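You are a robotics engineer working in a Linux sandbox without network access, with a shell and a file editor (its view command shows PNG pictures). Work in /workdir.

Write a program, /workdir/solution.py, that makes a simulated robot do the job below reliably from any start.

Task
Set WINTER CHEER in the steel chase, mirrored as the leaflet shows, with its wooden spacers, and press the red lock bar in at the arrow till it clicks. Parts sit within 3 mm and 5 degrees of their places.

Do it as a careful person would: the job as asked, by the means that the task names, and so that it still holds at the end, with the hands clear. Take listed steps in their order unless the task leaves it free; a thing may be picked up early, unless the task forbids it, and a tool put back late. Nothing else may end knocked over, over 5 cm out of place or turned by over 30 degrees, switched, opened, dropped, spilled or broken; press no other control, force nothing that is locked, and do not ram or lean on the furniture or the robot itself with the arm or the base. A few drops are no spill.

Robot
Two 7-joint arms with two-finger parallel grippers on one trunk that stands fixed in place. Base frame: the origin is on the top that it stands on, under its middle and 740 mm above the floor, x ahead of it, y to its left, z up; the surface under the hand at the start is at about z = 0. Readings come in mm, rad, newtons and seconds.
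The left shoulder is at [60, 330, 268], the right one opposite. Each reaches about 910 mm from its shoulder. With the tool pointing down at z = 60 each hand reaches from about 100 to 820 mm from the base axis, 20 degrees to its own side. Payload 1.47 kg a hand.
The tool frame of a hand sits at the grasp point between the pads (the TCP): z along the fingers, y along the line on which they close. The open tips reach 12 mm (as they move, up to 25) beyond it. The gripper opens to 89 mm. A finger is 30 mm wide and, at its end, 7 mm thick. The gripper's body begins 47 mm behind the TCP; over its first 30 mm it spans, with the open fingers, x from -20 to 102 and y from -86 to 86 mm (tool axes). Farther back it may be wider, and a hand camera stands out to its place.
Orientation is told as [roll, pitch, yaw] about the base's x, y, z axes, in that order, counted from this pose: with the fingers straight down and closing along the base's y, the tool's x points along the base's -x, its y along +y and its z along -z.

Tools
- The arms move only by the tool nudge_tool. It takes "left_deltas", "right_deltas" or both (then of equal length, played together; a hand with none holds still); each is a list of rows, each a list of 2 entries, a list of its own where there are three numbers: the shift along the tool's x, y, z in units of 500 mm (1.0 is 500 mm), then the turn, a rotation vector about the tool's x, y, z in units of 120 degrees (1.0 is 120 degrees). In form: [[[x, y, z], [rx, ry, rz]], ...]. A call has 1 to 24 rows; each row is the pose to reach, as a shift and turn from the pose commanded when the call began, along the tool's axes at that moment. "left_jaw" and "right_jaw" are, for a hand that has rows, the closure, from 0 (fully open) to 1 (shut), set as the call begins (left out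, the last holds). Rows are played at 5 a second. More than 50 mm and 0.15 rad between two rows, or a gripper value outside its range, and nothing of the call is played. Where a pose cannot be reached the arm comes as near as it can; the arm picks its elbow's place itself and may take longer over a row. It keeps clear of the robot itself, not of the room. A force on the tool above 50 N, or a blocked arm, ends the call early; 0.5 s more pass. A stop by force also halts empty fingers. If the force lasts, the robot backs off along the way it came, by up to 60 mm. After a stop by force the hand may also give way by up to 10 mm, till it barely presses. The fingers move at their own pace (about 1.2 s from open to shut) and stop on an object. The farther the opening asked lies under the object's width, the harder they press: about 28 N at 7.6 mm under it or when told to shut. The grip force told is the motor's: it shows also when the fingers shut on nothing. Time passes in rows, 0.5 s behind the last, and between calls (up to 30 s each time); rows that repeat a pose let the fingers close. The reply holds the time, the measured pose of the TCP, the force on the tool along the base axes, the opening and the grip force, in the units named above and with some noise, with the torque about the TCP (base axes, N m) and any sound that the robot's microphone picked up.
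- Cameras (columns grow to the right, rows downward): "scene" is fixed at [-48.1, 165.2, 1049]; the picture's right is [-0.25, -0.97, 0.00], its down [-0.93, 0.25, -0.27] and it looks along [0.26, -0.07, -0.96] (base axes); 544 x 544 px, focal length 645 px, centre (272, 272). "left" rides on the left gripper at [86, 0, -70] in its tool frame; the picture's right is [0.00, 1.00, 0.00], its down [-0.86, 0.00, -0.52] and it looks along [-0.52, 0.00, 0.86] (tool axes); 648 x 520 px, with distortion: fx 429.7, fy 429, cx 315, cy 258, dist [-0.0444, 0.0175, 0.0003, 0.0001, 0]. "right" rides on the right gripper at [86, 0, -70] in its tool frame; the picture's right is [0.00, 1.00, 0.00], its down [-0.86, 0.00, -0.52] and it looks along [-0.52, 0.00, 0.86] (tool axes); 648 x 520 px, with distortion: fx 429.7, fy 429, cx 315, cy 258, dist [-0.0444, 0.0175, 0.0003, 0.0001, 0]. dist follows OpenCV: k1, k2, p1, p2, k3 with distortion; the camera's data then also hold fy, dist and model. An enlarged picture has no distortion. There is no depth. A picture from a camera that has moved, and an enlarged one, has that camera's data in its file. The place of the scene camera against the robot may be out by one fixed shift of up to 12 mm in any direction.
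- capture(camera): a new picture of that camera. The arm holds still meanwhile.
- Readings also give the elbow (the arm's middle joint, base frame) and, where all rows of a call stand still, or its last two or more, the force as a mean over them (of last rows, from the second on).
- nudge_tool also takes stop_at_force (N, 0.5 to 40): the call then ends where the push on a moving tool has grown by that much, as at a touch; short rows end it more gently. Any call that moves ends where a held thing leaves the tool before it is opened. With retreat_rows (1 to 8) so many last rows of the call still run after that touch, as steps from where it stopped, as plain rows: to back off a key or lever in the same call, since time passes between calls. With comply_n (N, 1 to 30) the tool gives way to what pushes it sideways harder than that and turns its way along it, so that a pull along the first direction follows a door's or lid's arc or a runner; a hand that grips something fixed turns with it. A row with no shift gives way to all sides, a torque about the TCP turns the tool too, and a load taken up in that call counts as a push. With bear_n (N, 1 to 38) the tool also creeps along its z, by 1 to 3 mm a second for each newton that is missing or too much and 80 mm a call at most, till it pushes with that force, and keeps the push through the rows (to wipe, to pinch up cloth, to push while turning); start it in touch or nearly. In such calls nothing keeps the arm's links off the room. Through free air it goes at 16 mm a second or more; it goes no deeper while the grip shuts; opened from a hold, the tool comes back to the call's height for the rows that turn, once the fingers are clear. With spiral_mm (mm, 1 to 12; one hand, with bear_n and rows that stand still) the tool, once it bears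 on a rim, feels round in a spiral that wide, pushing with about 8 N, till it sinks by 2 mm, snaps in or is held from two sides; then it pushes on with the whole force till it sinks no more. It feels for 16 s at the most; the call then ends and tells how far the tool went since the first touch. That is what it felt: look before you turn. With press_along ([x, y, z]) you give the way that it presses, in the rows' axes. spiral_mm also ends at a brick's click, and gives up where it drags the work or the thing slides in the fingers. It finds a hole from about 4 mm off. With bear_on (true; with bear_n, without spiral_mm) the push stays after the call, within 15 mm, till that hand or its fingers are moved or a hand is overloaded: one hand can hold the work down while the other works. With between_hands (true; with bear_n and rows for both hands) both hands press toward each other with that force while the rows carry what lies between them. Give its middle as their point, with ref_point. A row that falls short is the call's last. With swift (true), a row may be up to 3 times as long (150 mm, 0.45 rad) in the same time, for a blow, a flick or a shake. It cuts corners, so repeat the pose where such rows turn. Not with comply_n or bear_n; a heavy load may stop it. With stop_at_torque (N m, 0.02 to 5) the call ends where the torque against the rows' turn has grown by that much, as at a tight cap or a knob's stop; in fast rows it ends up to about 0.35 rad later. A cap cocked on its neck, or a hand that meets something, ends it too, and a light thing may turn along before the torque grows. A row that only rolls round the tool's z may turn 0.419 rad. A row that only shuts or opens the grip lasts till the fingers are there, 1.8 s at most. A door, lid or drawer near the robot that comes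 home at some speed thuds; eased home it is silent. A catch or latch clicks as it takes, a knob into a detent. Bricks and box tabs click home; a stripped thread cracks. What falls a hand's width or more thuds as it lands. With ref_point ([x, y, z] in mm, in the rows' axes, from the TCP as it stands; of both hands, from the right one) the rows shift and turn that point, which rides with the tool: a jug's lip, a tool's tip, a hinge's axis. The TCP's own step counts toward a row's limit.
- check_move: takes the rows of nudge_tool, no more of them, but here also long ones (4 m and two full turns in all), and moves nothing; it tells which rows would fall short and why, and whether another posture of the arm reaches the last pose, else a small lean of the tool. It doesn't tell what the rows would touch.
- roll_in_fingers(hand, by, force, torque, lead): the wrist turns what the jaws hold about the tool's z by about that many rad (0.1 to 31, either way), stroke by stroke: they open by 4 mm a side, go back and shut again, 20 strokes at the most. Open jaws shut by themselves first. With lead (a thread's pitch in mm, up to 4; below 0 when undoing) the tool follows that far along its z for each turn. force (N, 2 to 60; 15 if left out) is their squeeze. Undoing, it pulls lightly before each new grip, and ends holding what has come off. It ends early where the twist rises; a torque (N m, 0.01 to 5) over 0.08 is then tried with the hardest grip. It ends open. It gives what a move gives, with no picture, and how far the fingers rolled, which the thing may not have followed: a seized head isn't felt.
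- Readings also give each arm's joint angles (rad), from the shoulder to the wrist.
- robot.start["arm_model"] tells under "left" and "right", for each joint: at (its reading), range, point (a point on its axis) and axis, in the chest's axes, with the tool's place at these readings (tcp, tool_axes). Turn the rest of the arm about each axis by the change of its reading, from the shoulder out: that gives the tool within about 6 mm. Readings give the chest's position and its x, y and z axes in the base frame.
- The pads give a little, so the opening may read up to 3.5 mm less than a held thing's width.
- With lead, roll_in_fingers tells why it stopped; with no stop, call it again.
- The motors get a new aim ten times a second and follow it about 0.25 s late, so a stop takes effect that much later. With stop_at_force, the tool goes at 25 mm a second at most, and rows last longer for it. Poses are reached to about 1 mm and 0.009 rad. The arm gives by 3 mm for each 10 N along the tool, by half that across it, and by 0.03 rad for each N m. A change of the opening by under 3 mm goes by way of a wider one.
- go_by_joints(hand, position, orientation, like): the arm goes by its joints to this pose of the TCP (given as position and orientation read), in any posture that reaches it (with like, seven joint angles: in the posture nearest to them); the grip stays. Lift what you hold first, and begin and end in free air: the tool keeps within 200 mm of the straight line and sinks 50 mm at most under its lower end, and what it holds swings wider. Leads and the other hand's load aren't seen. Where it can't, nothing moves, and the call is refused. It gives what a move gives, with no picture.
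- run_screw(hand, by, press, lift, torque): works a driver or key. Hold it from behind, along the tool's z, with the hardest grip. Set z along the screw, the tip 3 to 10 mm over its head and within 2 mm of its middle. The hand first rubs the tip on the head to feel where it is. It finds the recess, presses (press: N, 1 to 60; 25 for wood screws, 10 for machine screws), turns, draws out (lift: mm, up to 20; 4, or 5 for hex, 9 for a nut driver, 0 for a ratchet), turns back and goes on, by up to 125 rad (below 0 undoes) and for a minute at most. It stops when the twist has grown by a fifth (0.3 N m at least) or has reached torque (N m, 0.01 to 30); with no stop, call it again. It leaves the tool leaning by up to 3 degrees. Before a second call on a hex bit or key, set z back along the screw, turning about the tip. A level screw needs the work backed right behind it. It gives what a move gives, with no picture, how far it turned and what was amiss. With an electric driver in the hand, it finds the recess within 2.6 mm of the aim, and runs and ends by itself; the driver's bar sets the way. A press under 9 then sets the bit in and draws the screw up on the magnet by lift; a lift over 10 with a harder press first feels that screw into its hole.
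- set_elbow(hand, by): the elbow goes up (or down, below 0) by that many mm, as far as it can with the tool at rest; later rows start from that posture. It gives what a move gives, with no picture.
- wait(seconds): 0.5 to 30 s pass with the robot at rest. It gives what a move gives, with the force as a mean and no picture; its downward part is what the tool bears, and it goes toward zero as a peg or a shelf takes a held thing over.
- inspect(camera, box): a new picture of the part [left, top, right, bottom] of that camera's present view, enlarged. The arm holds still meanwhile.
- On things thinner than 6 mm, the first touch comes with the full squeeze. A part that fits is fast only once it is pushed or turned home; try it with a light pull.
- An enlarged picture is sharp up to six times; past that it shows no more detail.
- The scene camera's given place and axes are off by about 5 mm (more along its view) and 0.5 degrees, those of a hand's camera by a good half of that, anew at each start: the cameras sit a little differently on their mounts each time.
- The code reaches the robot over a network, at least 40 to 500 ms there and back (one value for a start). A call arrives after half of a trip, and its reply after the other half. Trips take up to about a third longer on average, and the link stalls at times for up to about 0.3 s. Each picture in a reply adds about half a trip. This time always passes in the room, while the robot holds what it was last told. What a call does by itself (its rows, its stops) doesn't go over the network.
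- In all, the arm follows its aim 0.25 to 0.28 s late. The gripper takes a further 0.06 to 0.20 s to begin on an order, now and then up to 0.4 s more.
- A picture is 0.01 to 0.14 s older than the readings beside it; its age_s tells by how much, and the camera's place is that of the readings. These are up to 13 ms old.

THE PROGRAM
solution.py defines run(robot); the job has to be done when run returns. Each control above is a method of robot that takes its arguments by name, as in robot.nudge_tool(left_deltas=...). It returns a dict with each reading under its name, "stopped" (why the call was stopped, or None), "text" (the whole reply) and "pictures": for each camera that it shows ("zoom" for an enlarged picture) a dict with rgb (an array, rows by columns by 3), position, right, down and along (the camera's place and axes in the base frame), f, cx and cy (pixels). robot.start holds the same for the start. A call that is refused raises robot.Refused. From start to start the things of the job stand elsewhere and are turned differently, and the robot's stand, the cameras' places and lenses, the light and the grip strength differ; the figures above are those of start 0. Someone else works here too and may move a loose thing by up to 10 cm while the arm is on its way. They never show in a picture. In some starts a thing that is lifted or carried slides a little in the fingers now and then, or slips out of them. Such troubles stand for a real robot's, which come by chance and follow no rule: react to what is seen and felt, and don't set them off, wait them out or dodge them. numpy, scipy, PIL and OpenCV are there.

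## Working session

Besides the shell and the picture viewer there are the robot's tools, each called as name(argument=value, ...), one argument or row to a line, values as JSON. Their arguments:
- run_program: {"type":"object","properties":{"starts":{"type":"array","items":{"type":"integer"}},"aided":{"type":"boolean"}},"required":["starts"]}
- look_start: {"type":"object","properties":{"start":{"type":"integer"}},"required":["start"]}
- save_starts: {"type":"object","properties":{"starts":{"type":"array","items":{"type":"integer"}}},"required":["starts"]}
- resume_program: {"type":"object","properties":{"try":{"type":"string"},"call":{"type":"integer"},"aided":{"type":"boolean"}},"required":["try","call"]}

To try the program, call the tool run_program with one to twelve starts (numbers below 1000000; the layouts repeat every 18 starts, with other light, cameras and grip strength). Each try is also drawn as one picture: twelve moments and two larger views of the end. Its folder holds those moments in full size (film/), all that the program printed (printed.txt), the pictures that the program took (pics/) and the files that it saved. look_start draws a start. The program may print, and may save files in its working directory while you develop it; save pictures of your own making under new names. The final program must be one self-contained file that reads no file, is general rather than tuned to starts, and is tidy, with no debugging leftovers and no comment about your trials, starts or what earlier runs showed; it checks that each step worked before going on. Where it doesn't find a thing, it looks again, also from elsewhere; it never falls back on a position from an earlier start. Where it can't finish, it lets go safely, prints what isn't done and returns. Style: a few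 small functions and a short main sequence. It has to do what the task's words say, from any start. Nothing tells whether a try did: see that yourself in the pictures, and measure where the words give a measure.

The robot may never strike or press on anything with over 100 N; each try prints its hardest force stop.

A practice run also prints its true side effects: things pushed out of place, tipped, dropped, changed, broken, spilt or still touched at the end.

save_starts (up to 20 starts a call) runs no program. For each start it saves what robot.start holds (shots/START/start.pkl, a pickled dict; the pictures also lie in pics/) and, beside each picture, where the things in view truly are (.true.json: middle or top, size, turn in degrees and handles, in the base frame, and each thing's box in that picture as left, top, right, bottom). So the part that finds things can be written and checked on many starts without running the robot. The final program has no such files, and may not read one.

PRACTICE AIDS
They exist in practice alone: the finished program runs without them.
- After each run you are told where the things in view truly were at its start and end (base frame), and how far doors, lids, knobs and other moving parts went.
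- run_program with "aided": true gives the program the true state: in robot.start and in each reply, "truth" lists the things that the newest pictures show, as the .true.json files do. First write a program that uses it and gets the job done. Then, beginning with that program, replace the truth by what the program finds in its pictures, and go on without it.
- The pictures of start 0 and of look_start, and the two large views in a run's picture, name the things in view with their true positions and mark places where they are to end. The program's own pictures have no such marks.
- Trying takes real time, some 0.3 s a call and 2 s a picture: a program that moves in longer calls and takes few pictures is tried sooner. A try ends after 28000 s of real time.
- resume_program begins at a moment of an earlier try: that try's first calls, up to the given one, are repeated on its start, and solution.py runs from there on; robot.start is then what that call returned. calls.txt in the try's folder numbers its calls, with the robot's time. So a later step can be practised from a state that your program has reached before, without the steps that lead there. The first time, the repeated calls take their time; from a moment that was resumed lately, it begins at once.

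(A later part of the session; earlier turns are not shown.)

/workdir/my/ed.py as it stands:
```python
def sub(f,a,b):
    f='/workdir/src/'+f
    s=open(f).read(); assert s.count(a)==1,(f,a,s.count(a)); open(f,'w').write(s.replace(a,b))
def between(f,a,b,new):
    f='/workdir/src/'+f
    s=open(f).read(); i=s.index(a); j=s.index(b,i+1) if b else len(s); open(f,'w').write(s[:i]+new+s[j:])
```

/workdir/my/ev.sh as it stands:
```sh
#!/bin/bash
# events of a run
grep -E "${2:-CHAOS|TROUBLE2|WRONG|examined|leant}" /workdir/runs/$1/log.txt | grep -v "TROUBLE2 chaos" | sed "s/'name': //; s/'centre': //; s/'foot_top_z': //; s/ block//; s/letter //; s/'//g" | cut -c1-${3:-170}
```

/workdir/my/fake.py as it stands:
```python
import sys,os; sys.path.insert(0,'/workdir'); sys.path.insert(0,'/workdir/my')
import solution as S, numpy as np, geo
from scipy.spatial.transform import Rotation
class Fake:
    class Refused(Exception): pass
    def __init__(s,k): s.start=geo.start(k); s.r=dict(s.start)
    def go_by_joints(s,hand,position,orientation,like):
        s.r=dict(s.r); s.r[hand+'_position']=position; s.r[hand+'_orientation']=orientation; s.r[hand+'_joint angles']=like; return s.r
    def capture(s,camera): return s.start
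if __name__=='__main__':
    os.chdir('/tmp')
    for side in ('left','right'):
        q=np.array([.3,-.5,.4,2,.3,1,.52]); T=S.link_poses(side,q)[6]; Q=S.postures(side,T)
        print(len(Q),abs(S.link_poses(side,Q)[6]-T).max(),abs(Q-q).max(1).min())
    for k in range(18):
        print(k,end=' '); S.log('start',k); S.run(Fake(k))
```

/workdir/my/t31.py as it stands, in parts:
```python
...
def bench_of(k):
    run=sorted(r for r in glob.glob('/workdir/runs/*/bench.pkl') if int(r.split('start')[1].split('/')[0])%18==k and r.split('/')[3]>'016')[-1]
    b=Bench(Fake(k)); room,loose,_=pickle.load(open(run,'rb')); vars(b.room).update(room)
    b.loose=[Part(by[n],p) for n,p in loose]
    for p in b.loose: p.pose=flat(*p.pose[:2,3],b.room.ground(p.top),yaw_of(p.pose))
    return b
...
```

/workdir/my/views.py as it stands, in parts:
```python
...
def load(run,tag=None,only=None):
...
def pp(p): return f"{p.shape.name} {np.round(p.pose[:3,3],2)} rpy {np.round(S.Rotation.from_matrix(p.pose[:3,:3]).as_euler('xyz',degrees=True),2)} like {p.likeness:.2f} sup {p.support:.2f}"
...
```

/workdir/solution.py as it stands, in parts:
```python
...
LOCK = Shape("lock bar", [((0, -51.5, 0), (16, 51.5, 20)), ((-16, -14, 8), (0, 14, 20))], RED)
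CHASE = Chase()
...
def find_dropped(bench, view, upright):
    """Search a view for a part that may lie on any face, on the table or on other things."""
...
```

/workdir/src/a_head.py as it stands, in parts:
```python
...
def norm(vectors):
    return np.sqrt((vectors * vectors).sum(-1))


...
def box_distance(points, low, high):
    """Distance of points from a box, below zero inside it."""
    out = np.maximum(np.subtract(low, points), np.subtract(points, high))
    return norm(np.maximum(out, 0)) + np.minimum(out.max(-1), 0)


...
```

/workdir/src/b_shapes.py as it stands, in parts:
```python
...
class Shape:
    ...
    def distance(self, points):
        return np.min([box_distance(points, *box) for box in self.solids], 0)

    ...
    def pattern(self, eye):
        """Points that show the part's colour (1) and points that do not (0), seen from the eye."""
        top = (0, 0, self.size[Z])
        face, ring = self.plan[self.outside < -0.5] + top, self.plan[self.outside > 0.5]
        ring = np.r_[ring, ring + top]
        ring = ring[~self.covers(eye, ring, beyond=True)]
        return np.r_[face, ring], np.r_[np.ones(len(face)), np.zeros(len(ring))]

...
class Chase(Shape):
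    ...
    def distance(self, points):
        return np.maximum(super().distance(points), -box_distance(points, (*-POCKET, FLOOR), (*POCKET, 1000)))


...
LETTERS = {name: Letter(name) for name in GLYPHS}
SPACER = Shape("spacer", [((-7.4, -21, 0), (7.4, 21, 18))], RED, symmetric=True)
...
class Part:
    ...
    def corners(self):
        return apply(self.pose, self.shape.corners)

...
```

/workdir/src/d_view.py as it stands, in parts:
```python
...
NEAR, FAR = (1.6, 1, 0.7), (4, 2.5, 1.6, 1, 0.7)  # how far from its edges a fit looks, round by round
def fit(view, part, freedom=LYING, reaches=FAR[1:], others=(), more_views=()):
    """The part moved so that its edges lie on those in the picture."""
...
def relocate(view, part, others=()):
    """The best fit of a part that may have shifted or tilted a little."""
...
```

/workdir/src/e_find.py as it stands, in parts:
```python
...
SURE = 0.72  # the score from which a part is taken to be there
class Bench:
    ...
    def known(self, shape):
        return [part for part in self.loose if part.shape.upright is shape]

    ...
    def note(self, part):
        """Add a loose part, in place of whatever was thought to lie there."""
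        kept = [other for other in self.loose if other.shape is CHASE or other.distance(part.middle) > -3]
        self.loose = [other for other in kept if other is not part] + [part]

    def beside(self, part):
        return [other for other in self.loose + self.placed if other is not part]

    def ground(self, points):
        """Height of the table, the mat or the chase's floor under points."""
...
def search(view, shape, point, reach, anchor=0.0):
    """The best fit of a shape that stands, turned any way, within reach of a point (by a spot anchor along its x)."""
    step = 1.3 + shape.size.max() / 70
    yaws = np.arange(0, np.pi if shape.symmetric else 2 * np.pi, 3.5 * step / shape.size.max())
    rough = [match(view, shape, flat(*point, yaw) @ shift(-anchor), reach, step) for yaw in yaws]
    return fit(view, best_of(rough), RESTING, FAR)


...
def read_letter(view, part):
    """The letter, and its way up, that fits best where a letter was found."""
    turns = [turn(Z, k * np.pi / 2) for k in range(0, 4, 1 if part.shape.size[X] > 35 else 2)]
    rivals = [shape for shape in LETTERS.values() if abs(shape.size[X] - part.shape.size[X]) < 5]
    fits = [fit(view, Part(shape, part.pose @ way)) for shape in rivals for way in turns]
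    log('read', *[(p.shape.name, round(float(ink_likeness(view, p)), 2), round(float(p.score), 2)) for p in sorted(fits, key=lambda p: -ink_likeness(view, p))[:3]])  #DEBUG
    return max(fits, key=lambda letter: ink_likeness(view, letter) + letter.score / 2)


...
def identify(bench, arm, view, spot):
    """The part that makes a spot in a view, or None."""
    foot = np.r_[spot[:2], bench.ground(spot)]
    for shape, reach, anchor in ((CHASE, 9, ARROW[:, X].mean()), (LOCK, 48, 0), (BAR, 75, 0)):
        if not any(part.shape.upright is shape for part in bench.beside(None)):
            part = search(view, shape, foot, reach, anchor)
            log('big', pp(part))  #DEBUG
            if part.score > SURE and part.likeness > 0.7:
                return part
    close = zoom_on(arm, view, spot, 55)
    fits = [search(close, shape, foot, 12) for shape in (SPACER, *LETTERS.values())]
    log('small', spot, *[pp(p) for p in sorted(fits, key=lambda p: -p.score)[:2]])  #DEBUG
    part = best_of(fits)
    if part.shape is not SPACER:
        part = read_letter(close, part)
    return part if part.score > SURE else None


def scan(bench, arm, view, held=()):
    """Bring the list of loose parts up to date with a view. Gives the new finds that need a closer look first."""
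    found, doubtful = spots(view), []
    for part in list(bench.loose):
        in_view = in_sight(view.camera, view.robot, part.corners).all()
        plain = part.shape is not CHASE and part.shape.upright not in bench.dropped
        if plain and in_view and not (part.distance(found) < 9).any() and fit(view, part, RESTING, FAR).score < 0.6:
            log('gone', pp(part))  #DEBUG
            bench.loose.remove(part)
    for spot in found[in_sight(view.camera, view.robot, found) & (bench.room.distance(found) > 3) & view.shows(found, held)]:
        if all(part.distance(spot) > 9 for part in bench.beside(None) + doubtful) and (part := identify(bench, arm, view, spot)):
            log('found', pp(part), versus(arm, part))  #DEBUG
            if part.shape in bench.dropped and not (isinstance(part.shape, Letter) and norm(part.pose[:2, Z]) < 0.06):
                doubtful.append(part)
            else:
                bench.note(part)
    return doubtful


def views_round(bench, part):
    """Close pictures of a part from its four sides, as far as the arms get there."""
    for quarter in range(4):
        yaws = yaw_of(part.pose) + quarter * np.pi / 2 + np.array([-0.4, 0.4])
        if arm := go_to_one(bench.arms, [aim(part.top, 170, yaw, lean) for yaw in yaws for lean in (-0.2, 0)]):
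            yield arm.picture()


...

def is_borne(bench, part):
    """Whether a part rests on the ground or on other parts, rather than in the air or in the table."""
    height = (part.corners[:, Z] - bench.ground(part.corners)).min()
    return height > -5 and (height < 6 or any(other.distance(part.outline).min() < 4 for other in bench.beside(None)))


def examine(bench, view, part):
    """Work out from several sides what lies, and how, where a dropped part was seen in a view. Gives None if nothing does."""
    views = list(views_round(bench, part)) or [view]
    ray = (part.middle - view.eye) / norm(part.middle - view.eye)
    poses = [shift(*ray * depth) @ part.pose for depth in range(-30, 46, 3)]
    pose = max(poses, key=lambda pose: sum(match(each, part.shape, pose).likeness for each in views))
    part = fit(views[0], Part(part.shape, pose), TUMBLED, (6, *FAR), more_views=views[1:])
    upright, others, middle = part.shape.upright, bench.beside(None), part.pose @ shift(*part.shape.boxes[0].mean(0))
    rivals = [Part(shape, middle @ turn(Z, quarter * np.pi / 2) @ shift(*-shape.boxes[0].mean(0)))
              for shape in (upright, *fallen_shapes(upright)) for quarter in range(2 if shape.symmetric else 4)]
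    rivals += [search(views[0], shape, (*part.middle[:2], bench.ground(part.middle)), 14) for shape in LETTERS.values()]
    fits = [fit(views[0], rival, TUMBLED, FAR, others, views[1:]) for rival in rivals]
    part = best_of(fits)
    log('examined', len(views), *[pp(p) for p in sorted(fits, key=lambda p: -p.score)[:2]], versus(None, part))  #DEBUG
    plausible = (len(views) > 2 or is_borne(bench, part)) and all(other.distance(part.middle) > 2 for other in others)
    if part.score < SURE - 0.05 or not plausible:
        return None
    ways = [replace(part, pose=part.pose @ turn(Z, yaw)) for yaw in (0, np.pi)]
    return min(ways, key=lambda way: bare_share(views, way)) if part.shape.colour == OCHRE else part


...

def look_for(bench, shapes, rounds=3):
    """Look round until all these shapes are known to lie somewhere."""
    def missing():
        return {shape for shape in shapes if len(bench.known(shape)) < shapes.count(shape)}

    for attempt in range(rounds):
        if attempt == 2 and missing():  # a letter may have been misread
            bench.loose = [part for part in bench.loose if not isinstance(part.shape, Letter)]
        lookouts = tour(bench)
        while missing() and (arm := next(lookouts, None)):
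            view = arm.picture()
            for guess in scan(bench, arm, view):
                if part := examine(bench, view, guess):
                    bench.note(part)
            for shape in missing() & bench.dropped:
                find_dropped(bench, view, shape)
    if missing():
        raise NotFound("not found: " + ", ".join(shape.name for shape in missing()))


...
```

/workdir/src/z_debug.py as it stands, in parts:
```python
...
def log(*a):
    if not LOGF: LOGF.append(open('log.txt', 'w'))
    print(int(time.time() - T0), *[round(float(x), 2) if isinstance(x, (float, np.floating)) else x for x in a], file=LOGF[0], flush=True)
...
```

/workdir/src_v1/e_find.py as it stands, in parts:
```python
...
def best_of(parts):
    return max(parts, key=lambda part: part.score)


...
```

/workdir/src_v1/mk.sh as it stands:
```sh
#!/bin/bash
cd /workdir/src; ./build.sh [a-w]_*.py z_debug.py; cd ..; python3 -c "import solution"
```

View /workdir/my/a.png

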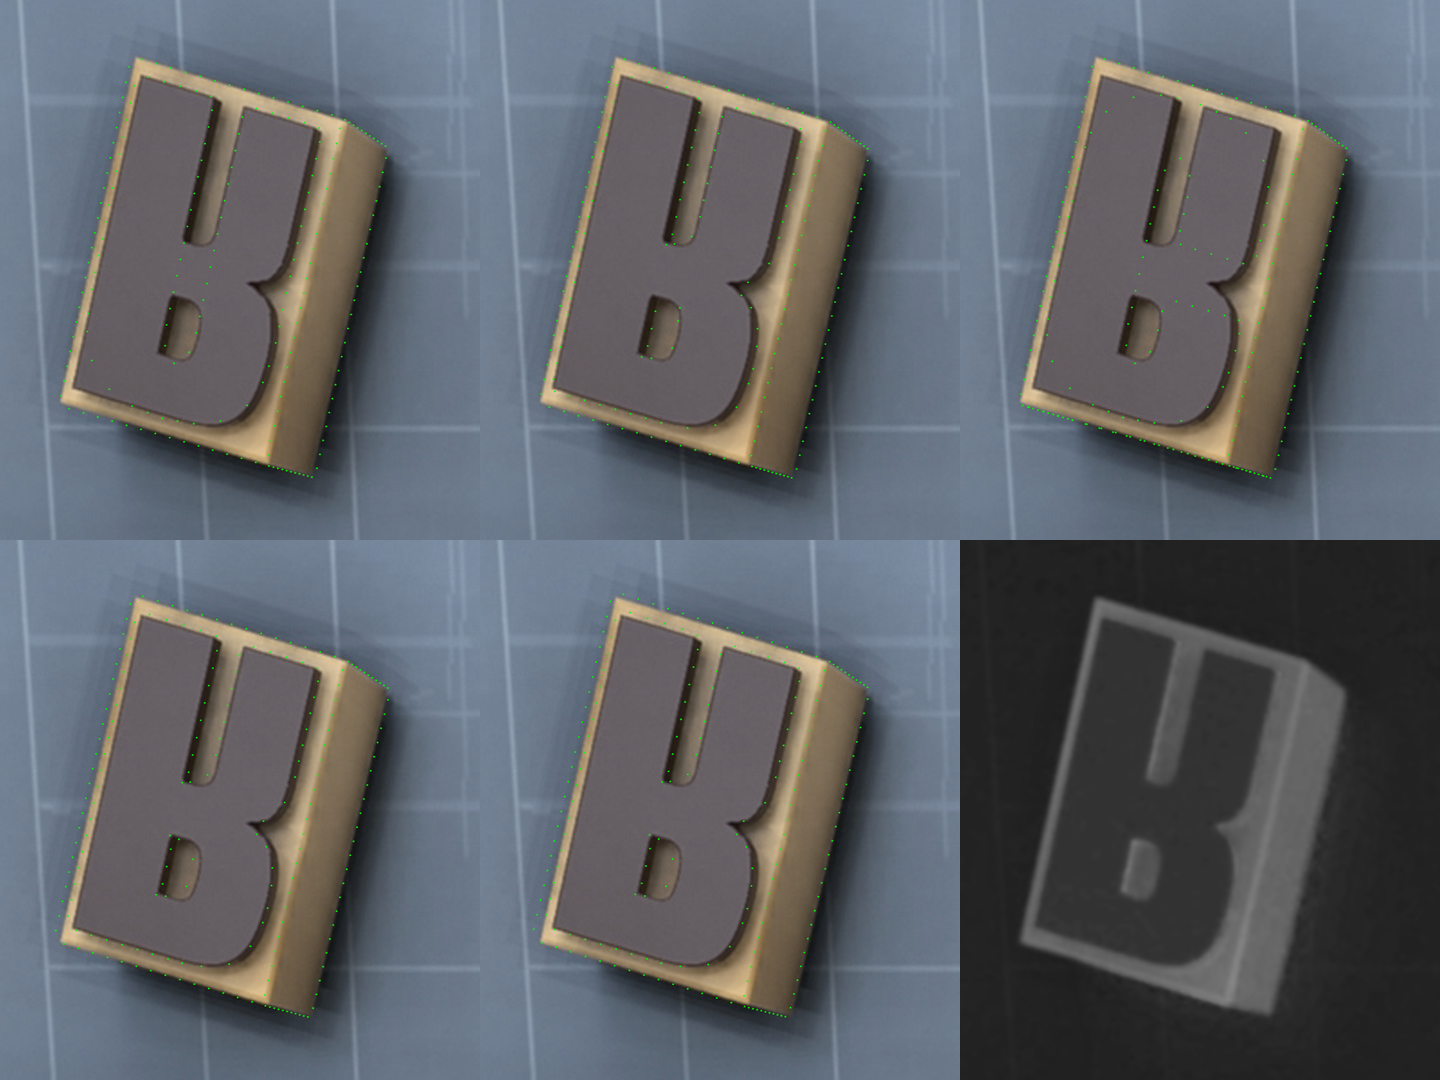

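```bash
cd /workdir/my; cat > e1.py <<'EOF'
from ed import *
sub('b_shapes.py','''        top = (0, 0, self.size[Z])
        face, ring = self.plan[self.outside < -0.5] + top, self.plan[self.outside > 0.5]
        ring = np.r_[ring, ring + top]
''','''        face, ring = self.plan[self.outside < -0.5], self.plan[self.outside > 0.5]
        face[:, Z] = np.max([high[Z] * (box_distance(face[:, :2], low[:2], high[:2]) < 0) for low, high in self.boxes], 0)
        ring = np.r_[ring, ring + (0, 0, self.boxes[0, 1, Z])]
''')
sub('e_find.py','''    fits = [fit(view, Part(shape, part.pose @ way)) for shape in rivals for way in turns]
''','''    fits = [fit(view, Part(shape, part.pose @ way), reaches=reaches) for shape in rivals for way in turns for reaches in (NEAR, FAR)]
''')
sub('e_find.py','''    part = best_of(fits)
    if part.shape is not SPACER:
''','''    part = best_of(fits)
    if part.shape is LETTERS["I"]:  # it may be one stroke of a wider letter
        part = best_of([part, *(search(close, shape, part.pose[:3, 3], 14) for shape in LETTERS.values())])
    if part.shape is not SPACER:
''')
sub('e_find.py','''(isinstance(part.shape, Letter) and norm(part.pose[:2, Z]) < 0.06)''','''(isinstance(part.shape, Letter) and part.score > 0.88)''')
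between('e_find.py','def is_borne','def examine','''def height_above_ground(bench, part):
    return (part.corners[:, Z] - bench.ground(part.corners)).min()


def is_borne(bench, part):
    """Whether a part rests on the ground or on other parts, rather than in the air."""
    return height_above_ground(bench, part) < 6 or any(other.distance(part.outline).min() < 4 for other in bench.beside(None))


''')
sub('e_find.py','''    part = best_of(fits)
    log('examined\'''','''    part = best_of(each if height_above_ground(bench, each) > -6 else Part(each.shape, each.pose) for each in fits)
    log('examined\'''')
sub('e_find.py','''    for attempt in range(rounds):
        if attempt == 2 and missing():  # a letter may have been misread
            bench.loose = [part for part in bench.loose if not isinstance(part.shape, Letter)]
''','''    for attempt in range(rounds):
        if attempt == 1 and missing():
            reread_doubles(bench)
        if attempt == 2 and missing():
            bench.loose = [part for part in bench.loose if not isinstance(part.shape, Letter)]
''')
sub('e_find.py','''def look_for(''','''def reread_doubles(bench):
    """Read from close by the letters of which there seem to be several, for one of them may be another."""
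    for part in [part for part in bench.loose if isinstance(part.shape, Letter) and len(bench.known(part.shape)) > 1]:
        for view in itertools.islice(views_round(bench, part), 1):
            if (letter := read_letter(view, relocate(view, part))).score > SURE:
                bench.note(letter)


def look_for(''')
EOF
python3 e1.py; cd ../src; ./mk.sh; cd ../my; grep -B12 "^1559 examined" ../runs/022_start5/log.txt | grep -E "view|dropped" | cut -c1-250; grep  -B22 "^1559 examined" ../runs/022_start5/log.txt | grep -E "view|dropped" | cut -c1-250
```

```text
1550 view 366
1552 view 367
1554 view 368
1556 view 369
1478 view 363
1481 view 364
1484 view 365
1539 dropped? lock bar*[ 20. 103.  32.](395.4 -23.6 -3.0 / 0.2 -1.6 1.2) 0.93 0.72; lock bar*[ 20. 103.  32.](395.4 -23.3 -3.1 / 0.9 -1.5 1.2) 0.93 0.72; lock bar*[ 20. 103.  32.](395.7 -20.1 0.5 / 0.3 -0.8 1.3) 0.84 0.72; lock bar*[ 20. 103.  32.](3
1550 view 366
1552 view 367
1554 view 368
1556 view 369
```

```bash
cd /workdir/my; cat > t33.py <<'EOF'
import views, time
from t31 import *
import solution as S
S.log=print
b=bench_of(5); b.loose=[p for p in b.loose if p.shape is CHASE]
vs=views.load('022_start5',only=[363,364,365,366,367,368,369])
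S.views_round=lambda b,p: iter(vs[3:])
t=time.time()
S.find_dropped(b,vs[0],LOCK); print(time.time()-t)
for p in b.loose: print(pp(p),p.shape.boxes.tolist())
EOF
python3 t33.py
```

```text
dropped? lock bar*[ 20. 103.  32.](395.4 -23.7 -2.9 / -0.2 -1.6 1.2) 0.93 0.75; lock bar*[ 20. 103.  32.](395.2 -17.4 -2.3 / 1.2 -1.5 1.3) 0.93 0.74; lock bar*[ 20. 103.  32.](395.7 -20.1 0.5 / 0.3 -0.7 1.3) 0.96 0.65; lock bar*[ 20. 103.  32.](395.8 -20.1 0.5 / 0.2 -0.9 1.3) 0.97 0.63;
examined 4 lock bar*[ 20. 103.  32.](395.6 -19.8 -0.7 / 0.2 -1.9 1.0) 0.97 0.59; lock bar*[ 20. 103.  32.](396.5 -19.8 -16.4 / -0.2 3.1 -179.0) 0.91 0.56; 
64.00042486190796
chase(262.5 -43.3 0.0 / 0.0 0.0 -95.5) 0.00 0.00; [[[-100.6, -66.8, 0.0], [100.6, 66.8, 16.0]]]
lock bar*[ 20. 103.  32.](395.6 -19.8 -0.7 / 0.2 -1.9 1.0) 0.97 0.59; [[[-10.0, -51.5, 0.0], [10.0, 51.5, 16.0]], [[-2.0, -14.0, 16.0], [10.0, 14.0, 32.0]]]
```

run_program(
  starts=[100,101,102,103,104,105,106,107,108],
)

```text
start 100: the program ran to its end; ended at 902 s after 651 calls; force stops 0; side effects: none; picture: runs/023_start100/film.png
truly, at the start (base frame, mm): steel chase middle [216.0, 30.0, 8.0], turned -91.0 degrees; letter w block middle [51.0, -118.0, 10.0], turned 179.0 degrees; letter n block middle [257.0, -136.0, 12.0], turned 122.0 degrees; letter t block middle [382.0, 41.0, 12.0], turned 95.0 degrees; letter r block middle [222.0, -318.0, 10.0], turned 49.0 degrees; spacing block middle [353.0, 216.0, 9.0], turned 168.0 degrees; letter c block middle [202.0, 190.0, 12.0], turned 116.0 degrees; letter h block middle [440.0, 287.0, 10.0], turned -60.0 degrees; letter e block middle [14.0, 199.0, 10.0], turned 151.0 degrees; letter e block middle [106.0, -218.0, 11.0], turned -170.0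 degrees; letter r block middle [100.0, 30.0, 11.0], turned -29.0 degrees; spacing block middle [333.0, -194.0, 9.0], turned -94.0 degrees; spacing bar middle [324.0, 94.0, 8.0], turned -93.0 degrees; leaflet middle [531.0, 14.0, 131.0], turned -90.0 degrees; letter f block middle [328.0, -117.0, 12.0], turned -89.0 degrees; letter m block middle [171.0, -179.0, 12.0], turned -93.0 degrees
truly, at the end (base frame, mm): steel chase middle [216.0, 30.0, 8.0], turned -91.0 degrees; letter w block middle [246.0, -36.0, 20.0], turned -91.0 degrees; letter i block middle [246.0, -9.0, 20.0], turned 89.0 degrees; letter n block middle [246.0, 11.0, 20.0], turned -91.0 degrees; letter t block middle [247.0, 36.0, 20.0], turned -91.0 degrees; letter e block middle [187.0, 46.0, 20.0], turned -91.0 degrees; letter r block middle [247.0, 84.0, 20.0], turned -91.0 degrees; spacing block middle [187.0, 91.0, 17.0], turned -91.0 degrees; letter c block middle [185.0, -28.0, 20.0], turned -91.0 degrees; letter h block middle [185.0, -2.0, 20.0], turned -91.0 degrees; letter e block middle [185.0, 23.0, 20.0], turned -91.0 degrees; letter e block middle [247.0, 60.0, 20.0], turned -91.0 degrees; letter r block middle [186.0, 70.0, 20.0], turned -91.0 degrees; spacing block middle [185.0, -48.0, 17.0], turned 89.0 degrees; spacing bar middle [216.0, 21.0, 16.0], turned 89.0 degrees; lock bar middle [217.0, 115.0, 18.0], turned -91.0 degrees

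start 101: the program ran to its end; ended at 752 s after 527 calls; force stops 0; side effects: none; picture: runs/023_start101/film.png
truly, at the start (base frame, mm): steel chase middle [351.0, 4.0, 8.0], turned -89.0 degrees; letter w block middle [97.0, -93.0, 10.0], turned 5.0 degrees; letter i block middle [281.0, 161.0, 12.0], turned 77.0 degrees; letter n block middle [375.0, -444.0, 10.0], turned -92.0 degrees; letter t block middle [197.0, -294.0, 10.0], turned -27.0 degrees; letter e block middle [421.0, 307.0, 12.0], turned 24.0 degrees; letter r block middle [427.0, -218.0, 12.0], turned -164.0 degrees; spacing block middle [136.0, 88.0, 7.0], turned -27.0 degrees; letter c block middle [284.0, -315.0, 12.0], turned -147.0 degrees; letter h block middle [467.0, -87.0, 12.0], turned 38.0 degrees; letter e block middle [347.0, 169.0, 12.0], turned 150.0 degrees; letter e block middle [364.0, -343.0, 11.0], turned -126.0 degrees; letter r block middle [127.0, -6.0, 10.0], turned -75.0 degrees; spacing block middle [152.0, -207.0, 7.0], turned 113.0 degrees; spacing bar middle [443.0, 197.0, 8.0], turned -56.0 degrees; lock bar middle [336.0, 262.0, 10.0], turned 15.0 degrees
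truly, at the end (base frame, mm): steel chase middle [351.0, 3.0, 8.0], turned -89.0 degrees; letter w block middle [383.0, -61.0, 20.0], turned -89.0 degrees; letter i block middle [383.0, -34.0, 20.0], turned 91.0 degrees; letter n block middle [382.0, -14.0, 20.0], turned -89.0 degrees; letter t block middle [382.0, 11.0, 20.0], turned -89.0 degrees; letter e block middle [381.0, 34.0, 20.0], turned -89.0 degrees; letter r block middle [381.0, 59.0, 20.0], turned -89.0 degrees; spacing block middle [322.0, -75.0, 17.0], turned 91.0 degrees; letter c block middle [321.0, -55.0, 20.0], turned -89.0 degrees; letter h block middle [321.0, -29.0, 20.0], turned -89.0 degrees; letter e block middle [320.0, 19.0, 20.0], turned -89.0 degrees; letter e block middle [321.0, -4.0, 20.0], turned -89.0 degrees; letter r block middle [320.0, 44.0, 20.0], turned -89.0 degrees; spacing block middle [321.0, 65.0, 17.0], turned -89.0 degrees; spacing bar middle [352.0, -5.0, 16.0], turned 91.0 degrees; lock bar middle [350.0, 89.0, 18.0], turned -89.0 degrees

start 102: the program ran to its end; ended at 906 s after 575 calls; force stops 0; side effects: none; picture: runs/023_start102/film.png
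truly, at the start (base frame, mm): steel chase middle [303.0, -84.0, 8.0], turned -92.0 degrees; letter w block middle [334.0, -337.0, 12.0], turned -99.0 degrees; letter n block middle [84.0, -89.0, 10.0], turned 42.0 degrees; letter t block middle [340.0, -259.0, 12.0], turned 40.0 degrees; letter e block middle [191.0, -215.0, 10.0], turned 37.0 degrees; letter r block middle [528.0, -443.0, 10.0], turned -122.0 degrees; spacing block middle [417.0, -33.0, 9.0], turned -59.0 degrees; letter c block middle [508.0, -374.0, 11.0], turned 70.0 degrees; letter h block middle [484.0, 46.0, 12.0], turned 50.0 degrees; letter e block middle [433.0, 120.0, 12.0], turned 17.0 degrees; letter e block middle [268.0, -454.0, 11.0], turned -22.0 degrees; letter r block middle [93.0, 74.0, 10.0], turned 67.0 degrees; spacing block middle [184.0, -284.0, 7.0], turned 97.0 degrees; spacing bar middle [489.0, -178.0, 8.0], turned -82.0 degrees; lock bar middle [387.0, 57.0, 10.0], turned 94.0 degrees; leaflet middle [626.0, -117.0, 131.0], turned -89.0 degrees
truly, at the end (base frame, mm): steel chase middle [303.0, -84.0, 8.0], turned -92.0 degrees; letter w block middle [332.0, -151.0, 20.0], turned -92.0 degrees; letter i block middle [333.0, -124.0, 20.0], turned -92.0 degrees; letter n block middle [333.0, -104.0, 20.0], turned -92.0 degrees; letter t block middle [334.0, -78.0, 20.0], turned -92.0 degrees; letter e block middle [274.0, -68.0, 20.0], turned -92.0 degrees; letter r block middle [336.0, -30.0, 20.0], turned -92.0 degrees; spacing block middle [270.0, -162.0, 17.0], turned 88.0 degrees; letter c block middle [272.0, -141.0, 20.0], turned -92.0 degrees; letter h block middle [272.0, -115.0, 20.0], turned -92.0 degrees; letter e block middle [335.0, -55.0, 20.0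], turned -92.0 degrees; letter e block middle [274.0, -90.0, 20.0], turned -92.0 degrees; letter r block middle [275.0, -42.0, 20.0], turned -91.0 degrees; spacing block middle [276.0, -22.0, 17.0], turned -92.0 degrees; spacing bar middle [304.0, -92.0, 16.0], turned 88.0 degrees; lock bar middle [307.0, 1.0, 18.0], turned -92.0 degrees

start 103: the program ran to its end; ended at 1085 s after 784 calls; force stops 0; side effects: none; picture: runs/023_start103/film.png
truly, at the start (base frame, mm): steel chase middle [221.0, -82.0, 7.0], turned -8.0 degrees; letter w block middle [390.0, -253.0, 12.0], turned 164.0 degrees; letter i block middle [369.0, -135.0, 12.0], turned 9.0 degrees; letter n block middle [334.0, 78.0, 12.0], turned -176.0 degrees; letter t block middle [486.0, -38.0, 12.0], turned 156.0 degrees; letter e block middle [380.0, 15.0, 12.0], turned -4.0 degrees; letter r block middle [390.0, -439.0, 10.0], turned 166.0 degrees; spacing block middle [214.0, 204.0, 9.0], turned 72.0 degrees; letter c block middle [313.0, -369.0, 10.0], turned -91.0 degrees; letter h block middle [352.0, 223.0, 12.0], turned 58.0 degrees; letter e block middle [452.0, 207.0, 12.0], turned 117.0 degrees; letter e block middle [294.0, -317.0, 12.0], turned -80.0 degrees; letter r block middle [472.0, 125.0, 12.0], turned -154.0 degrees; spacing block middle [227.0, -292.0, 9.0], turned -71.0 degrees; spacing bar middle [429.0, -10.0, 8.0], turned -90.0 degrees; lock bar middle [375.0, 288.0, 10.0], turned -84.0 degrees
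truly, at the end (base frame, mm): steel chase middle [221.0, -82.0, 7.0], turned -8.0 degrees; letter w block middle [290.0, -60.0, 20.0], turned -7.0 degrees; letter i block middle [263.0, -57.0, 19.0], turned 173.0 degrees; letter n block middle [243.0, -54.0, 19.0], turned -7.0 degrees; letter t block middle [218.0, -51.0, 19.0], turned -7.0 degrees; letter e block middle [195.0, -48.0, 18.0], turned -7.0 degrees; letter r block middle [176.0, -107.0, 18.0], turned -7.0 degrees; spacing block middle [295.0, -122.0, 17.0], turned -8.0 degrees; letter c block middle [274.0, -119.0, 19.0], turned -8.0 degrees; letter h block middle [248.0, -117.0, 19.0], turned -8.0 degrees; letter e block middle [224.0, -113.0, 19.0], turned -8.0 degrees; letter e block middle [201.0, -110.0, 19.0], turned -8.0 degrees; letter r block middle [170.0, -45.0, 18.0], turned -7.0 degrees; spacing block middle [155.0, -104.0, 15.0], turned 172.0 degrees; spacing bar middle [229.0, -83.0, 15.0], turned 173.0 degrees; lock bar middle [289.0, 43.0, 10.0], turned 90.0 degrees
Not done: the fingers missed the lock bar. Still to be set and locked: lock bar.

start 104: the program ran to its end; ended at 1004 s after 618 calls; force stops 0; side effects: none; picture: runs/023_start104/film.png
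truly, at the start (base frame, mm): steel chase middle [223.0, -163.0, 7.0], turned -1.0 degrees; letter i block middle [297.0, -43.0, 12.0], turned 36.0 degrees; letter n block middle [224.0, -25.0, 12.0], turned -153.0 degrees; letter t block middle [372.0, -433.0, 12.0], turned 138.0 degrees; letter e block middle [429.0, 50.0, 12.0], turned -49.0 degrees; letter r block middle [231.0, -454.0, 12.0], turned 49.0 degrees; spacing block middle [365.0, -257.0, 9.0], turned -60.0 degrees; letter c block middle [454.0, -438.0, 11.0], turned 102.0 degrees; letter h block middle [101.0, -56.0, 10.0], turned -103.0 degrees; letter e block middle [183.0, 56.0, 12.0], turned 79.0 degrees; letter e block middle [427.0, -266.0, 12.0], turned -41.0 degrees; letter r block middle [111.0, 29.0, 10.0], turned 12.0 degrees; spacing bar middle [377.0, -95.0, 8.0], turned 102.0 degrees; lock bar middle [382.0, 124.0, 10.0], turned -88.0 degrees; leaflet middle [576.0, -157.0, 131.0], turned -88.0 degrees; letter f block middle [378.0, -317.0, 12.0], turned -89.0 degrees
truly, at the end (base frame, mm): steel chase middle [223.0, -163.0, 7.0], turned -1.0 degrees; letter w block middle [289.0, -133.0, 20.0], turned -1.0 degrees; letter i block middle [262.0, -133.0, 19.0], turned -1.0 degrees; letter n block middle [241.0, -133.0, 19.0], turned -1.0 degrees; letter t block middle [216.0, -132.0, 19.0], turned -1.0 degrees; letter e block middle [207.0, -193.0, 19.0], turned -1.0 degrees; letter r block middle [182.0, -192.0, 18.0], turned -1.0 degrees; spacing block middle [301.0, -195.0, 17.0], turned 179.0 degrees; letter c block middle [280.0, -194.0, 19.0], turned -1.0 degrees; letter h block middle [254.0, -194.0, 19.0], turned -1.0 degrees; letter e block middle [229.0, -193.0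, 19.0], turned -1.0 degrees; letter e block middle [193.0, -132.0, 18.0], turned -1.0 degrees; letter r block middle [168.0, -131.0, 18.0], turned -1.0 degrees; spacing block middle [161.0, -192.0, 15.0], turned -1.0 degrees; spacing bar middle [231.0, -163.0, 15.0], turned -1.0 degrees; lock bar middle [137.0, -161.0, 16.0], turned -1.0 degrees

start 105: the program ran to its end; ended at 711 s after 533 calls; force stops 0; side effects: none; picture: runs/023_start105/film.png
truly, at the start (base frame, mm): steel chase middle [210.0, -71.0, 7.0], turned 147.0 degrees; letter w block middle [485.0, -265.0, 12.0], turned 145.0 degrees; letter i block middle [517.0, 266.0, 10.0], turned -46.0 degrees; letter n block middle [411.0, 120.0, 12.0], turned 104.0 degrees; letter t block middle [487.0, 141.0, 12.0], turned 11.0 degrees; letter e block middle [396.0, 191.0, 12.0], turned -64.0 degrees; letter r block middle [247.0, -292.0, 12.0], turned 112.0 degrees; spacing block middle [466.0, 318.0, 9.0], turned -82.0 degrees; letter c block middle [232.0, 92.0, 12.0], turned 176.0 degrees; letter h block middle [482.0, -18.0, 12.0], turned -59.0 degrees; letter e block middle [358.0, 124.0, 12.0], turned -8.0 degrees; letter e block middle [211.0, -223.0, 11.0], turned 143.0 degrees; letter r block middle [202.0, 293.0, 11.0], turned 117.0 degrees; spacing block middle [339.0, -292.0, 9.0], turned -16.0 degrees; spacing bar middle [387.0, -56.0, 8.0], turned -114.0 degrees; lock bar middle [389.0, 276.0, 10.0], turned -90.0 degrees
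truly, at the end (base frame, mm): steel chase middle [210.0, -71.0, 7.0], turned 147.0 degrees; letter w block middle [138.0, -61.0, 18.0], turned 147.0 degrees; letter i block middle [161.0, -76.0, 18.0], turned 147.0 degrees; letter n block middle [178.0, -87.0, 19.0], turned 147.0 degrees; letter t block middle [199.0, -101.0, 19.0], turned 147.0 degrees; letter e block middle [219.0, -113.0, 19.0], turned 147.0 degrees; letter r block middle [239.0, -127.0, 19.0], turned 147.0 degrees; spacing block middle [278.0, -80.0, 17.0], turned -33.0 degrees; letter c block middle [178.0, -15.0, 18.0], turned 147.0 degrees; letter h block middle [200.0, -29.0, 18.0], turned 147.0 degrees; letter e block middle [240.0, -54.0, 19.0], turned 147.0 degrees; letter e block middle [220.0, -43.0, 19.0], turned 147.0 degrees; letter r block middle [260.0, -69.0, 19.0], turned 147.0 degrees; spacing block middle [161.0, -3.0, 15.0], turned -33.0 degrees; spacing bar middle [203.0, -67.0, 15.0], turned -33.0 degrees; lock bar middle [282.0, -118.0, 18.0], turned 147.0 degrees

start 106: the program ran to its end; ended at 820 s after 556 calls; force stops 0; side effects: none; picture: runs/023_start106/film.png
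truly, at the start (base frame, mm): steel chase middle [278.0, -55.0, 7.0], turned 1.0 degrees; letter w block middle [423.0, -256.0, 12.0], turned -149.0 degrees; letter i block middle [202.0, 163.0, 11.0], turned 101.0 degrees; letter n block middle [261.0, -161.0, 12.0], turned -107.0 degrees; letter t block middle [177.0, -256.0, 10.0], turned 155.0 degrees; letter e block middle [370.0, 311.0, 12.0], turned -100.0 degrees; letter r block middle [513.0, -357.0, 10.0], turned 44.0 degrees; spacing block middle [536.0, 193.0, 7.0], turned -5.0 degrees; letter c block middle [220.0, -358.0, 11.0], turned 132.0 degrees; letter h block middle [420.0, 194.0, 12.0], turned -95.0 degrees; letter e block middle [367.0, 141.0, 12.0], turned 48.0 degrees; letter e block middle [429.0, -385.0, 10.0], turned -4.0 degrees; letter r block middle [265.0, 58.0, 12.0], turned 164.0 degrees; spacing block middle [175.0, -191.0, 7.0], turned 67.0 degrees; spacing bar middle [419.0, -3.0, 8.0], turned -91.0 degrees; lock bar middle [369.0, 262.0, 10.0], turned -89.0 degrees
truly, at the end (base frame, mm): steel chase middle [278.0, -55.0, 7.0], turned 1.0 degrees; letter w block middle [343.0, -24.0, 20.0], turned 1.0 degrees; letter i block middle [316.0, -24.0, 19.0], turned -179.0 degrees; letter n block middle [296.0, -24.0, 19.0], turned 1.0 degrees; letter t block middle [271.0, -25.0, 19.0], turned 1.0 degrees; letter e block middle [263.0, -86.0, 19.0], turned 1.0 degrees; letter r block middle [238.0, -86.0, 18.0], turned 1.0 degrees; spacing block middle [217.0, -86.0, 15.0], turned -179.0 degrees; letter c block middle [337.0, -85.0, 19.0], turned 1.0 degrees; letter h block middle [310.0, -85.0, 19.0], turned 1.0 degrees; letter e block middle [286.0, -86.0, 19.0], turned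 1.0 degrees; letter e block middle [247.0, -25.0, 18.0], turned 1.0 degrees; letter r block middle [223.0, -25.0, 18.0], turned 1.0 degrees; spacing block middle [357.0, -85.0, 17.0], turned 1.0 degrees; spacing bar middle [287.0, -55.0, 15.0], turned -179.0 degrees; lock bar middle [193.0, -56.0, 16.0], turned 1.0 degrees

start 107: the program ran to its end; ended at 773 s after 556 calls; force stops 0; side effects: none; picture: runs/023_start107/film.png
truly, at the start (base frame, mm): steel chase middle [250.0, -5.0, 8.0], turned -79.0 degrees; letter w block middle [87.0, -204.0, 10.0], turned 10.0 degrees; letter i block middle [422.0, 81.0, 12.0], turned 57.0 degrees; letter n block middle [290.0, -300.0, 11.0], turned 66.0 degrees; letter t block middle [429.0, -240.0, 12.0], turned -176.0 degrees; letter e block middle [340.0, 250.0, 12.0], turned 96.0 degrees; letter r block middle [372.0, -173.0, 12.0], turned 62.0 degrees; spacing block middle [405.0, 272.0, 9.0], turned -123.0 degrees; letter c block middle [148.0, 175.0, 10.0], turned 19.0 degrees; letter h block middle [273.0, 153.0, 12.0], turned 139.0 degrees; letter e block middle [115.0, 244.0, 10.0], turned -50.0 degrees; letter e block middle [88.0, -133.0, 10.0], turned -179.0 degrees; letter r block middle [62.0, 119.0, 10.0], turned -120.0 degrees; spacing block middle [304.0, -150.0, 9.0], turned 64.0 degrees; spacing bar middle [369.0, 59.0, 8.0], turned 87.0 degrees; lock bar middle [402.0, 348.0, 10.0], turned -101.0 degrees
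truly, at the end (base frame, mm): steel chase middle [250.0, -5.0, 8.0], turned -79.0 degrees; letter w block middle [292.0, -64.0, 20.0], turned -79.0 degrees; letter i block middle [287.0, -37.0, 20.0], turned -79.0 degrees; letter n block middle [283.0, -17.0, 20.0], turned -79.0 degrees; letter t block middle [279.0, 7.0, 20.0], turned -79.0 degrees; letter e block middle [275.0, 31.0, 20.0], turned -79.0 degrees; letter r block middle [213.0, 29.0, 20.0], turned -80.0 degrees; spacing block middle [235.0, -88.0, 17.0], turned 101.0 degrees; letter c block middle [231.0, -68.0, 20.0], turned -79.0 degrees; letter h block middle [226.0, -42.0, 20.0], turned -79.0 degrees; letter e block middle [218.0, 5.0, 20.0], turned -79.0 degrees; letter e block middle [221.0, -18.0, 20.0], turned -79.0 degrees; letter r block middle [270.0, 55.0, 20.0], turned -79.0 degrees; spacing block middle [209.0, 50.0, 17.0], turned -79.0 degrees; spacing bar middle [252.0, -13.0, 16.0], turned -79.0 degrees; lock bar middle [234.0, 79.0, 18.0], turned -79.0 degrees

start 108: the program ran to its end; ended at 741 s after 522 calls; force stops 0; side effects: none; picture: runs/023_start108/film.png
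truly, at the start (base frame, mm): steel chase middle [321.0, 0.0, 8.0], turned -89.0 degrees; letter w block middle [443.0, -65.0, 12.0], turned 94.0 degrees; letter i block middle [86.0, 188.0, 10.0], turned 178.0 degrees; letter n block middle [79.0, -114.0, 10.0], turned -92.0 degrees; letter t block middle [193.0, -28.0, 10.0], turned 134.0 degrees; letter e block middle [105.0, 48.0, 10.0], turned 87.0 degrees; letter r block middle [363.0, -199.0, 12.0], turned 58.0 degrees; spacing block middle [202.0, 149.0, 8.0], turned 85.0 degrees; letter c block middle [428.0, -214.0, 12.0], turned -97.0 degrees; letter h block middle [193.0, 210.0, 10.0], turned 82.0 degrees; letter e block middle [449.0, 380.0, 12.0], turned 70.0 degrees; letter e block middle [312.0, -317.0, 10.0], turned 76.0 degrees; letter r block middle [469.0, 237.0, 12.0], turned -2.0 degrees; spacing block middle [183.0, -142.0, 7.0], turned 77.0 degrees; spacing bar middle [329.0, 143.0, 8.0], turned -179.0 degrees; lock bar middle [378.0, 269.0, 10.0], turned -21.0 degrees
truly, at the end (base frame, mm): steel chase middle [321.0, 0.0, 8.0], turned -89.0 degrees; letter w block middle [352.0, -65.0, 20.0], turned -89.0 degrees; letter i block middle [352.0, -37.0, 20.0], turned -89.0 degrees; letter n block middle [352.0, -17.0, 20.0], turned -89.0 degrees; letter t block middle [351.0, 8.0, 20.0], turned -89.0 degrees; letter e block middle [290.0, 16.0, 20.0], turned -90.0 degrees; letter r block middle [351.0, 57.0, 20.0], turned -89.0 degrees; spacing block middle [291.0, -78.0, 17.0], turned -89.0 degrees; letter c block middle [292.0, -58.0, 20.0], turned -89.0 degrees; letter h block middle [291.0, -32.0, 20.0], turned -89.0 degrees; letter e block middle [351.0, 32.0, 20.0], turned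 -89.0 degrees; letter e block middle [291.0, -7.0, 20.0], turned -89.0 degrees; letter r block middle [290.0, 41.0, 20.0], turned -90.0 degrees; spacing block middle [289.0, 62.0, 17.0], turned -90.0 degrees; spacing bar middle [321.0, -8.0, 16.0], turned 91.0 degrees; lock bar middle [319.0, 86.0, 18.0], turned -89.0 degrees
```

```bash
cd /workdir; grep -c leant runs/023*/log.txt | tr '\n' ' '; ls runs/023_start103; my/ev.sh 023_start103 "TROUBLE|WRONG|examined|PLAN" 150 | grep -A60 -m1 "PLAN lock" | head -30; grep -A28 -m1 "PLAN lock" runs/023_start103/log.txt | cut -c1-200
```

```text
runs/023_start100/log.txt:0 runs/023_start101/log.txt:0 runs/023_start102/log.txt:0 runs/023_start103/log.txt:0 runs/023_start104/log.txt:0 runs/023_start105/log.txt:0 runs/023_start106/log.txt:0 runs/023_start107/log.txt:0 runs/023_start108/log.txt:0 bench.pkl
calls.txt
film
film.png
log.txt
pics
printed.txt
solution.py
views.pkl
640 PLAN lock bar(374.4 273.8 -0.4 / -0.7 -3.6 96.0) 0.88 0.80; left (-16.5 -0.0 35.0 / 180.0 0.0 -0.0) 3.0 direct
648 TROUBLE the fingers missed the lock bar
650 TROUBLE2 the fingers missed the lock bar
654 PLAN lock bar(376.4 271.2 -0.2 / -0.1 0.2 96.7) 0.88 0.80; right (-16.5 -0.0 35.0 / 180.0 0.0 -0.0) 2.93 direct
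664 TROUBLE the fingers missed the lock bar
665 TROUBLE2 the fingers missed the lock bar
669 PLAN lock bar(376.4 271.3 -0.1 / -0.0 0.5 96.3) 0.88 0.80; left (-16.5 0.0 35.0 / 180.0 0.0 180.0) 3.82 direct
681 TROUBLE the fingers missed the lock bar
683 TROUBLE2 the fingers missed the lock bar
687 PLAN lock bar(373.2 271.1 0.0 / 0.0 0.1 96.5) 0.88 0.80; right (-16.5 0.0 35.0 / 180.0 0.0 180.0) 4.18 direct
697 TROUBLE the fingers missed the lock bar
699 TROUBLE2 the fingers missed the lock bar
703 PLAN lock bar(372.2 271.2 -0.0 / 0.0 0.3 96.3) 0.88 0.80; left (-16.5 -0.0 35.0 / 180.0 0.0 -0.0) 5.92 direct
713 TROUBLE the fingers missed the lock bar
715 TROUBLE2 the fingers missed the lock bar
718 PLAN lock bar(376.3 271.2 -0.2 / 0.1 0.3 96.6) 0.88 0.80; right (-16.5 -0.0 35.0 / 180.0 0.0 -0.0) 5.91 direct
728 TROUBLE the fingers missed the lock bar
730 TROUBLE2 the fingers missed the lock bar
734 PLAN lock bar(376.3 271.2 -0.1 / -0.1 0.4 96.4) 0.88 0.80; left (-16.5 0.0 35.0 / 180.0 0.0 180.0) 6.79 direct
743 TROUBLE the fingers missed the lock bar
745 TROUBLE2 the fingers missed the lock bar
749 PLAN lock bar(379.8 271.9 -0.1 / -0.0 0.4 96.4) 0.88 0.80; right (-16.5 0.0 35.0 / 180.0 0.0 180.0) 7.2 direct
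759 TROUBLE the fingers missed the lock bar
760 TROUBLE2 the fingers missed the lock bar
763 PLAN lock bar(380.3 272.4 -0.0 / 0.0 0.2 96.2) 0.88 0.80; left (-16.5 -0.0 35.0 / 180.0 0.0 -0.0) 5.91 direct
773 TROUBLE the fingers missed the lock bar
775 TROUBLE2 the fingers missed the lock bar
780 PLAN lock bar(376.3 271.0 -0.2 / -0.0 0.4 96.6) 0.88 0.80; left (8.0 -34.3 34.3 / -180.0 0.0 -90.0) 3.76 (291.0 59.0 0.0 / 0.0 0.0 -90.0)
802 PLAN lock bar(289.3 58.5 1.4 / -1.5 -0.1 -90.0) 0.88 0.80; left (-16.5 -0.0 35.0 / 180.0 0.0 -0.0) 2.92 direct
809 TROUBLE the fingers missed the lock bar
640 PLAN lock bar(374.4 273.8 -0.4 / -0.7 -3.6 96.0) 0.88 0.80; left (-16.5 -0.0 35.0 / 180.0 0.0 -0.0) 3.0 direct
641 nudge left 700.3 [0. 0. 0.] -> (257.8 -87.8 146.8 / -180.0 -17.1 172.6) err [-0.19 -0.6   0.35] F [-0.6  0.  -0.2] w 43.4 0.1 
643 leg left 705.8 (376.1 255.9 75.0 / 179.6 -3.5 95.8) off 0.06 err [ 0.14  0.68 -0.47] w 43.4 
644 view 149
644 confirm lock bar(376.2 271.4 -0.2 / 0.1 0.6 96.6) 0.75 0.82; 
645 nudge left 707.5 [-1.28  1.92 22.54] -> (378.4 255.4 53.0 / -179.8 0.6 96.4) err [ 0.28 -0.17  0.08] F [-0.9  0.6  0.2] w 43.4 0.1 
646 view 150
646 confirm lock bar(376.4 271.2 -0.2 / -0.1 0.2 96.7) 0.72 0.79; 
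646 nudge left 708.8 [-0.56  0.12  3.09] -> (378.6 254.7 49.3 / -179.9 0.2 96.7) err [ 0.3  -0.3  -0.53] F [0.3 0.4 0.4] w 43.4 0.0 
647 nudge left 710.6 [ 0.  0. 15.] -> (378.5 254.7 35.0 / -179.9 0.2 96.7) err [ 0.17 -0.24  0.17] F [-0.2  0.9  0.1] w 43.4 0.1 
648 nudge left 712.1 [0. 0. 0.] -> (378.6 254.8 35.0 / -179.9 0.2 96.7) err [ 0.27 -0.14  0.17] F [ 0.5  0.6 -0.8] w 17.7 0.0 
648 TROUBLE the fingers missed the lock bar
649 nudge left 713.8 [0. 0. 0.] -> (378.5 254.7 35.0 / -179.9 0.2 96.7) err [ 0.17 -0.24  0.17] F [-0.9 -0.1  0.2] w 34.5 0.0 
649 nudge left 715.0 [ -0.   0. -20.] -> (378.1 254.7 54.7 / -179.9 0.2 96.7) err [-0.2  -0.32 -0.13] F [ 0.  -0.4 -0.4] w 34.5 0.0 
650 nudge left 715.7 [ -0.05   0.01 -11.99] -> (377.9 254.7 67.2 / -179.9 0.3 96.7) err [-0.4  -0.32  0.38] F [ 0.7  0.  -0.2] w 34.5 0.1 
650 TROUBLE2 the fingers missed the lock bar
651 leg left 718.1 (185.0 -77.0 146.5 / -179.7 -17.2 -7.3) off 0.02 err [1.2  0.65 0.14] w 34.5 
652 nudge left 720.4 [0. 0. 0.] -> (184.1 -77.3 146.3 / -179.7 -17.2 -7.3) err [ 0.3   0.35 -0.06] F [0.6 0.4 0.7] w 88.5 0.0 
653 view 151
653 chase chase(221.3 -82.4 0.1 / -0.2 -0.5 -7.4) 0.94 0.90; change (0.5 0.2 0.0 / 0.3 0.2 -0.0) 
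653 slot spacing bar (-0.9 0.6 -0.1 / 0.0 -0.2 -0.1) 0.93 0.83 
653 slot W (-0.5 0.3 -0.2 / -0.1 0.4 -0.0) 0.92 0.9 
653 slot I (0.1 -0.0 -0.0 / -0.0 -0.2 -0.2) 0.93 0.87 
653 slot N (0.1 0.0 -0.0 / -0.1 -0.2 0.1) 0.89 0.81 
653 slot T (0.3 -0.1 0.0 / -0.0 -0.1 -0.0) 0.95 0.81 
653 slot E (0.5 0.0 -0.1 / -0.1 -0.2 0.2) 0.94 0.83 
653 slot R (0.3 0.0 -0.0 / -0.1 -0.2 0.3) 0.86 0.79 
653 slot spacer (-0.6 0.5 -0.0 / 0.1 -0.0 0.2) 0.84 0.71 
653 slot C (-0.1 0.9 -0.1 / 0.1 0.2 0.0) 0.93 0.87 
```

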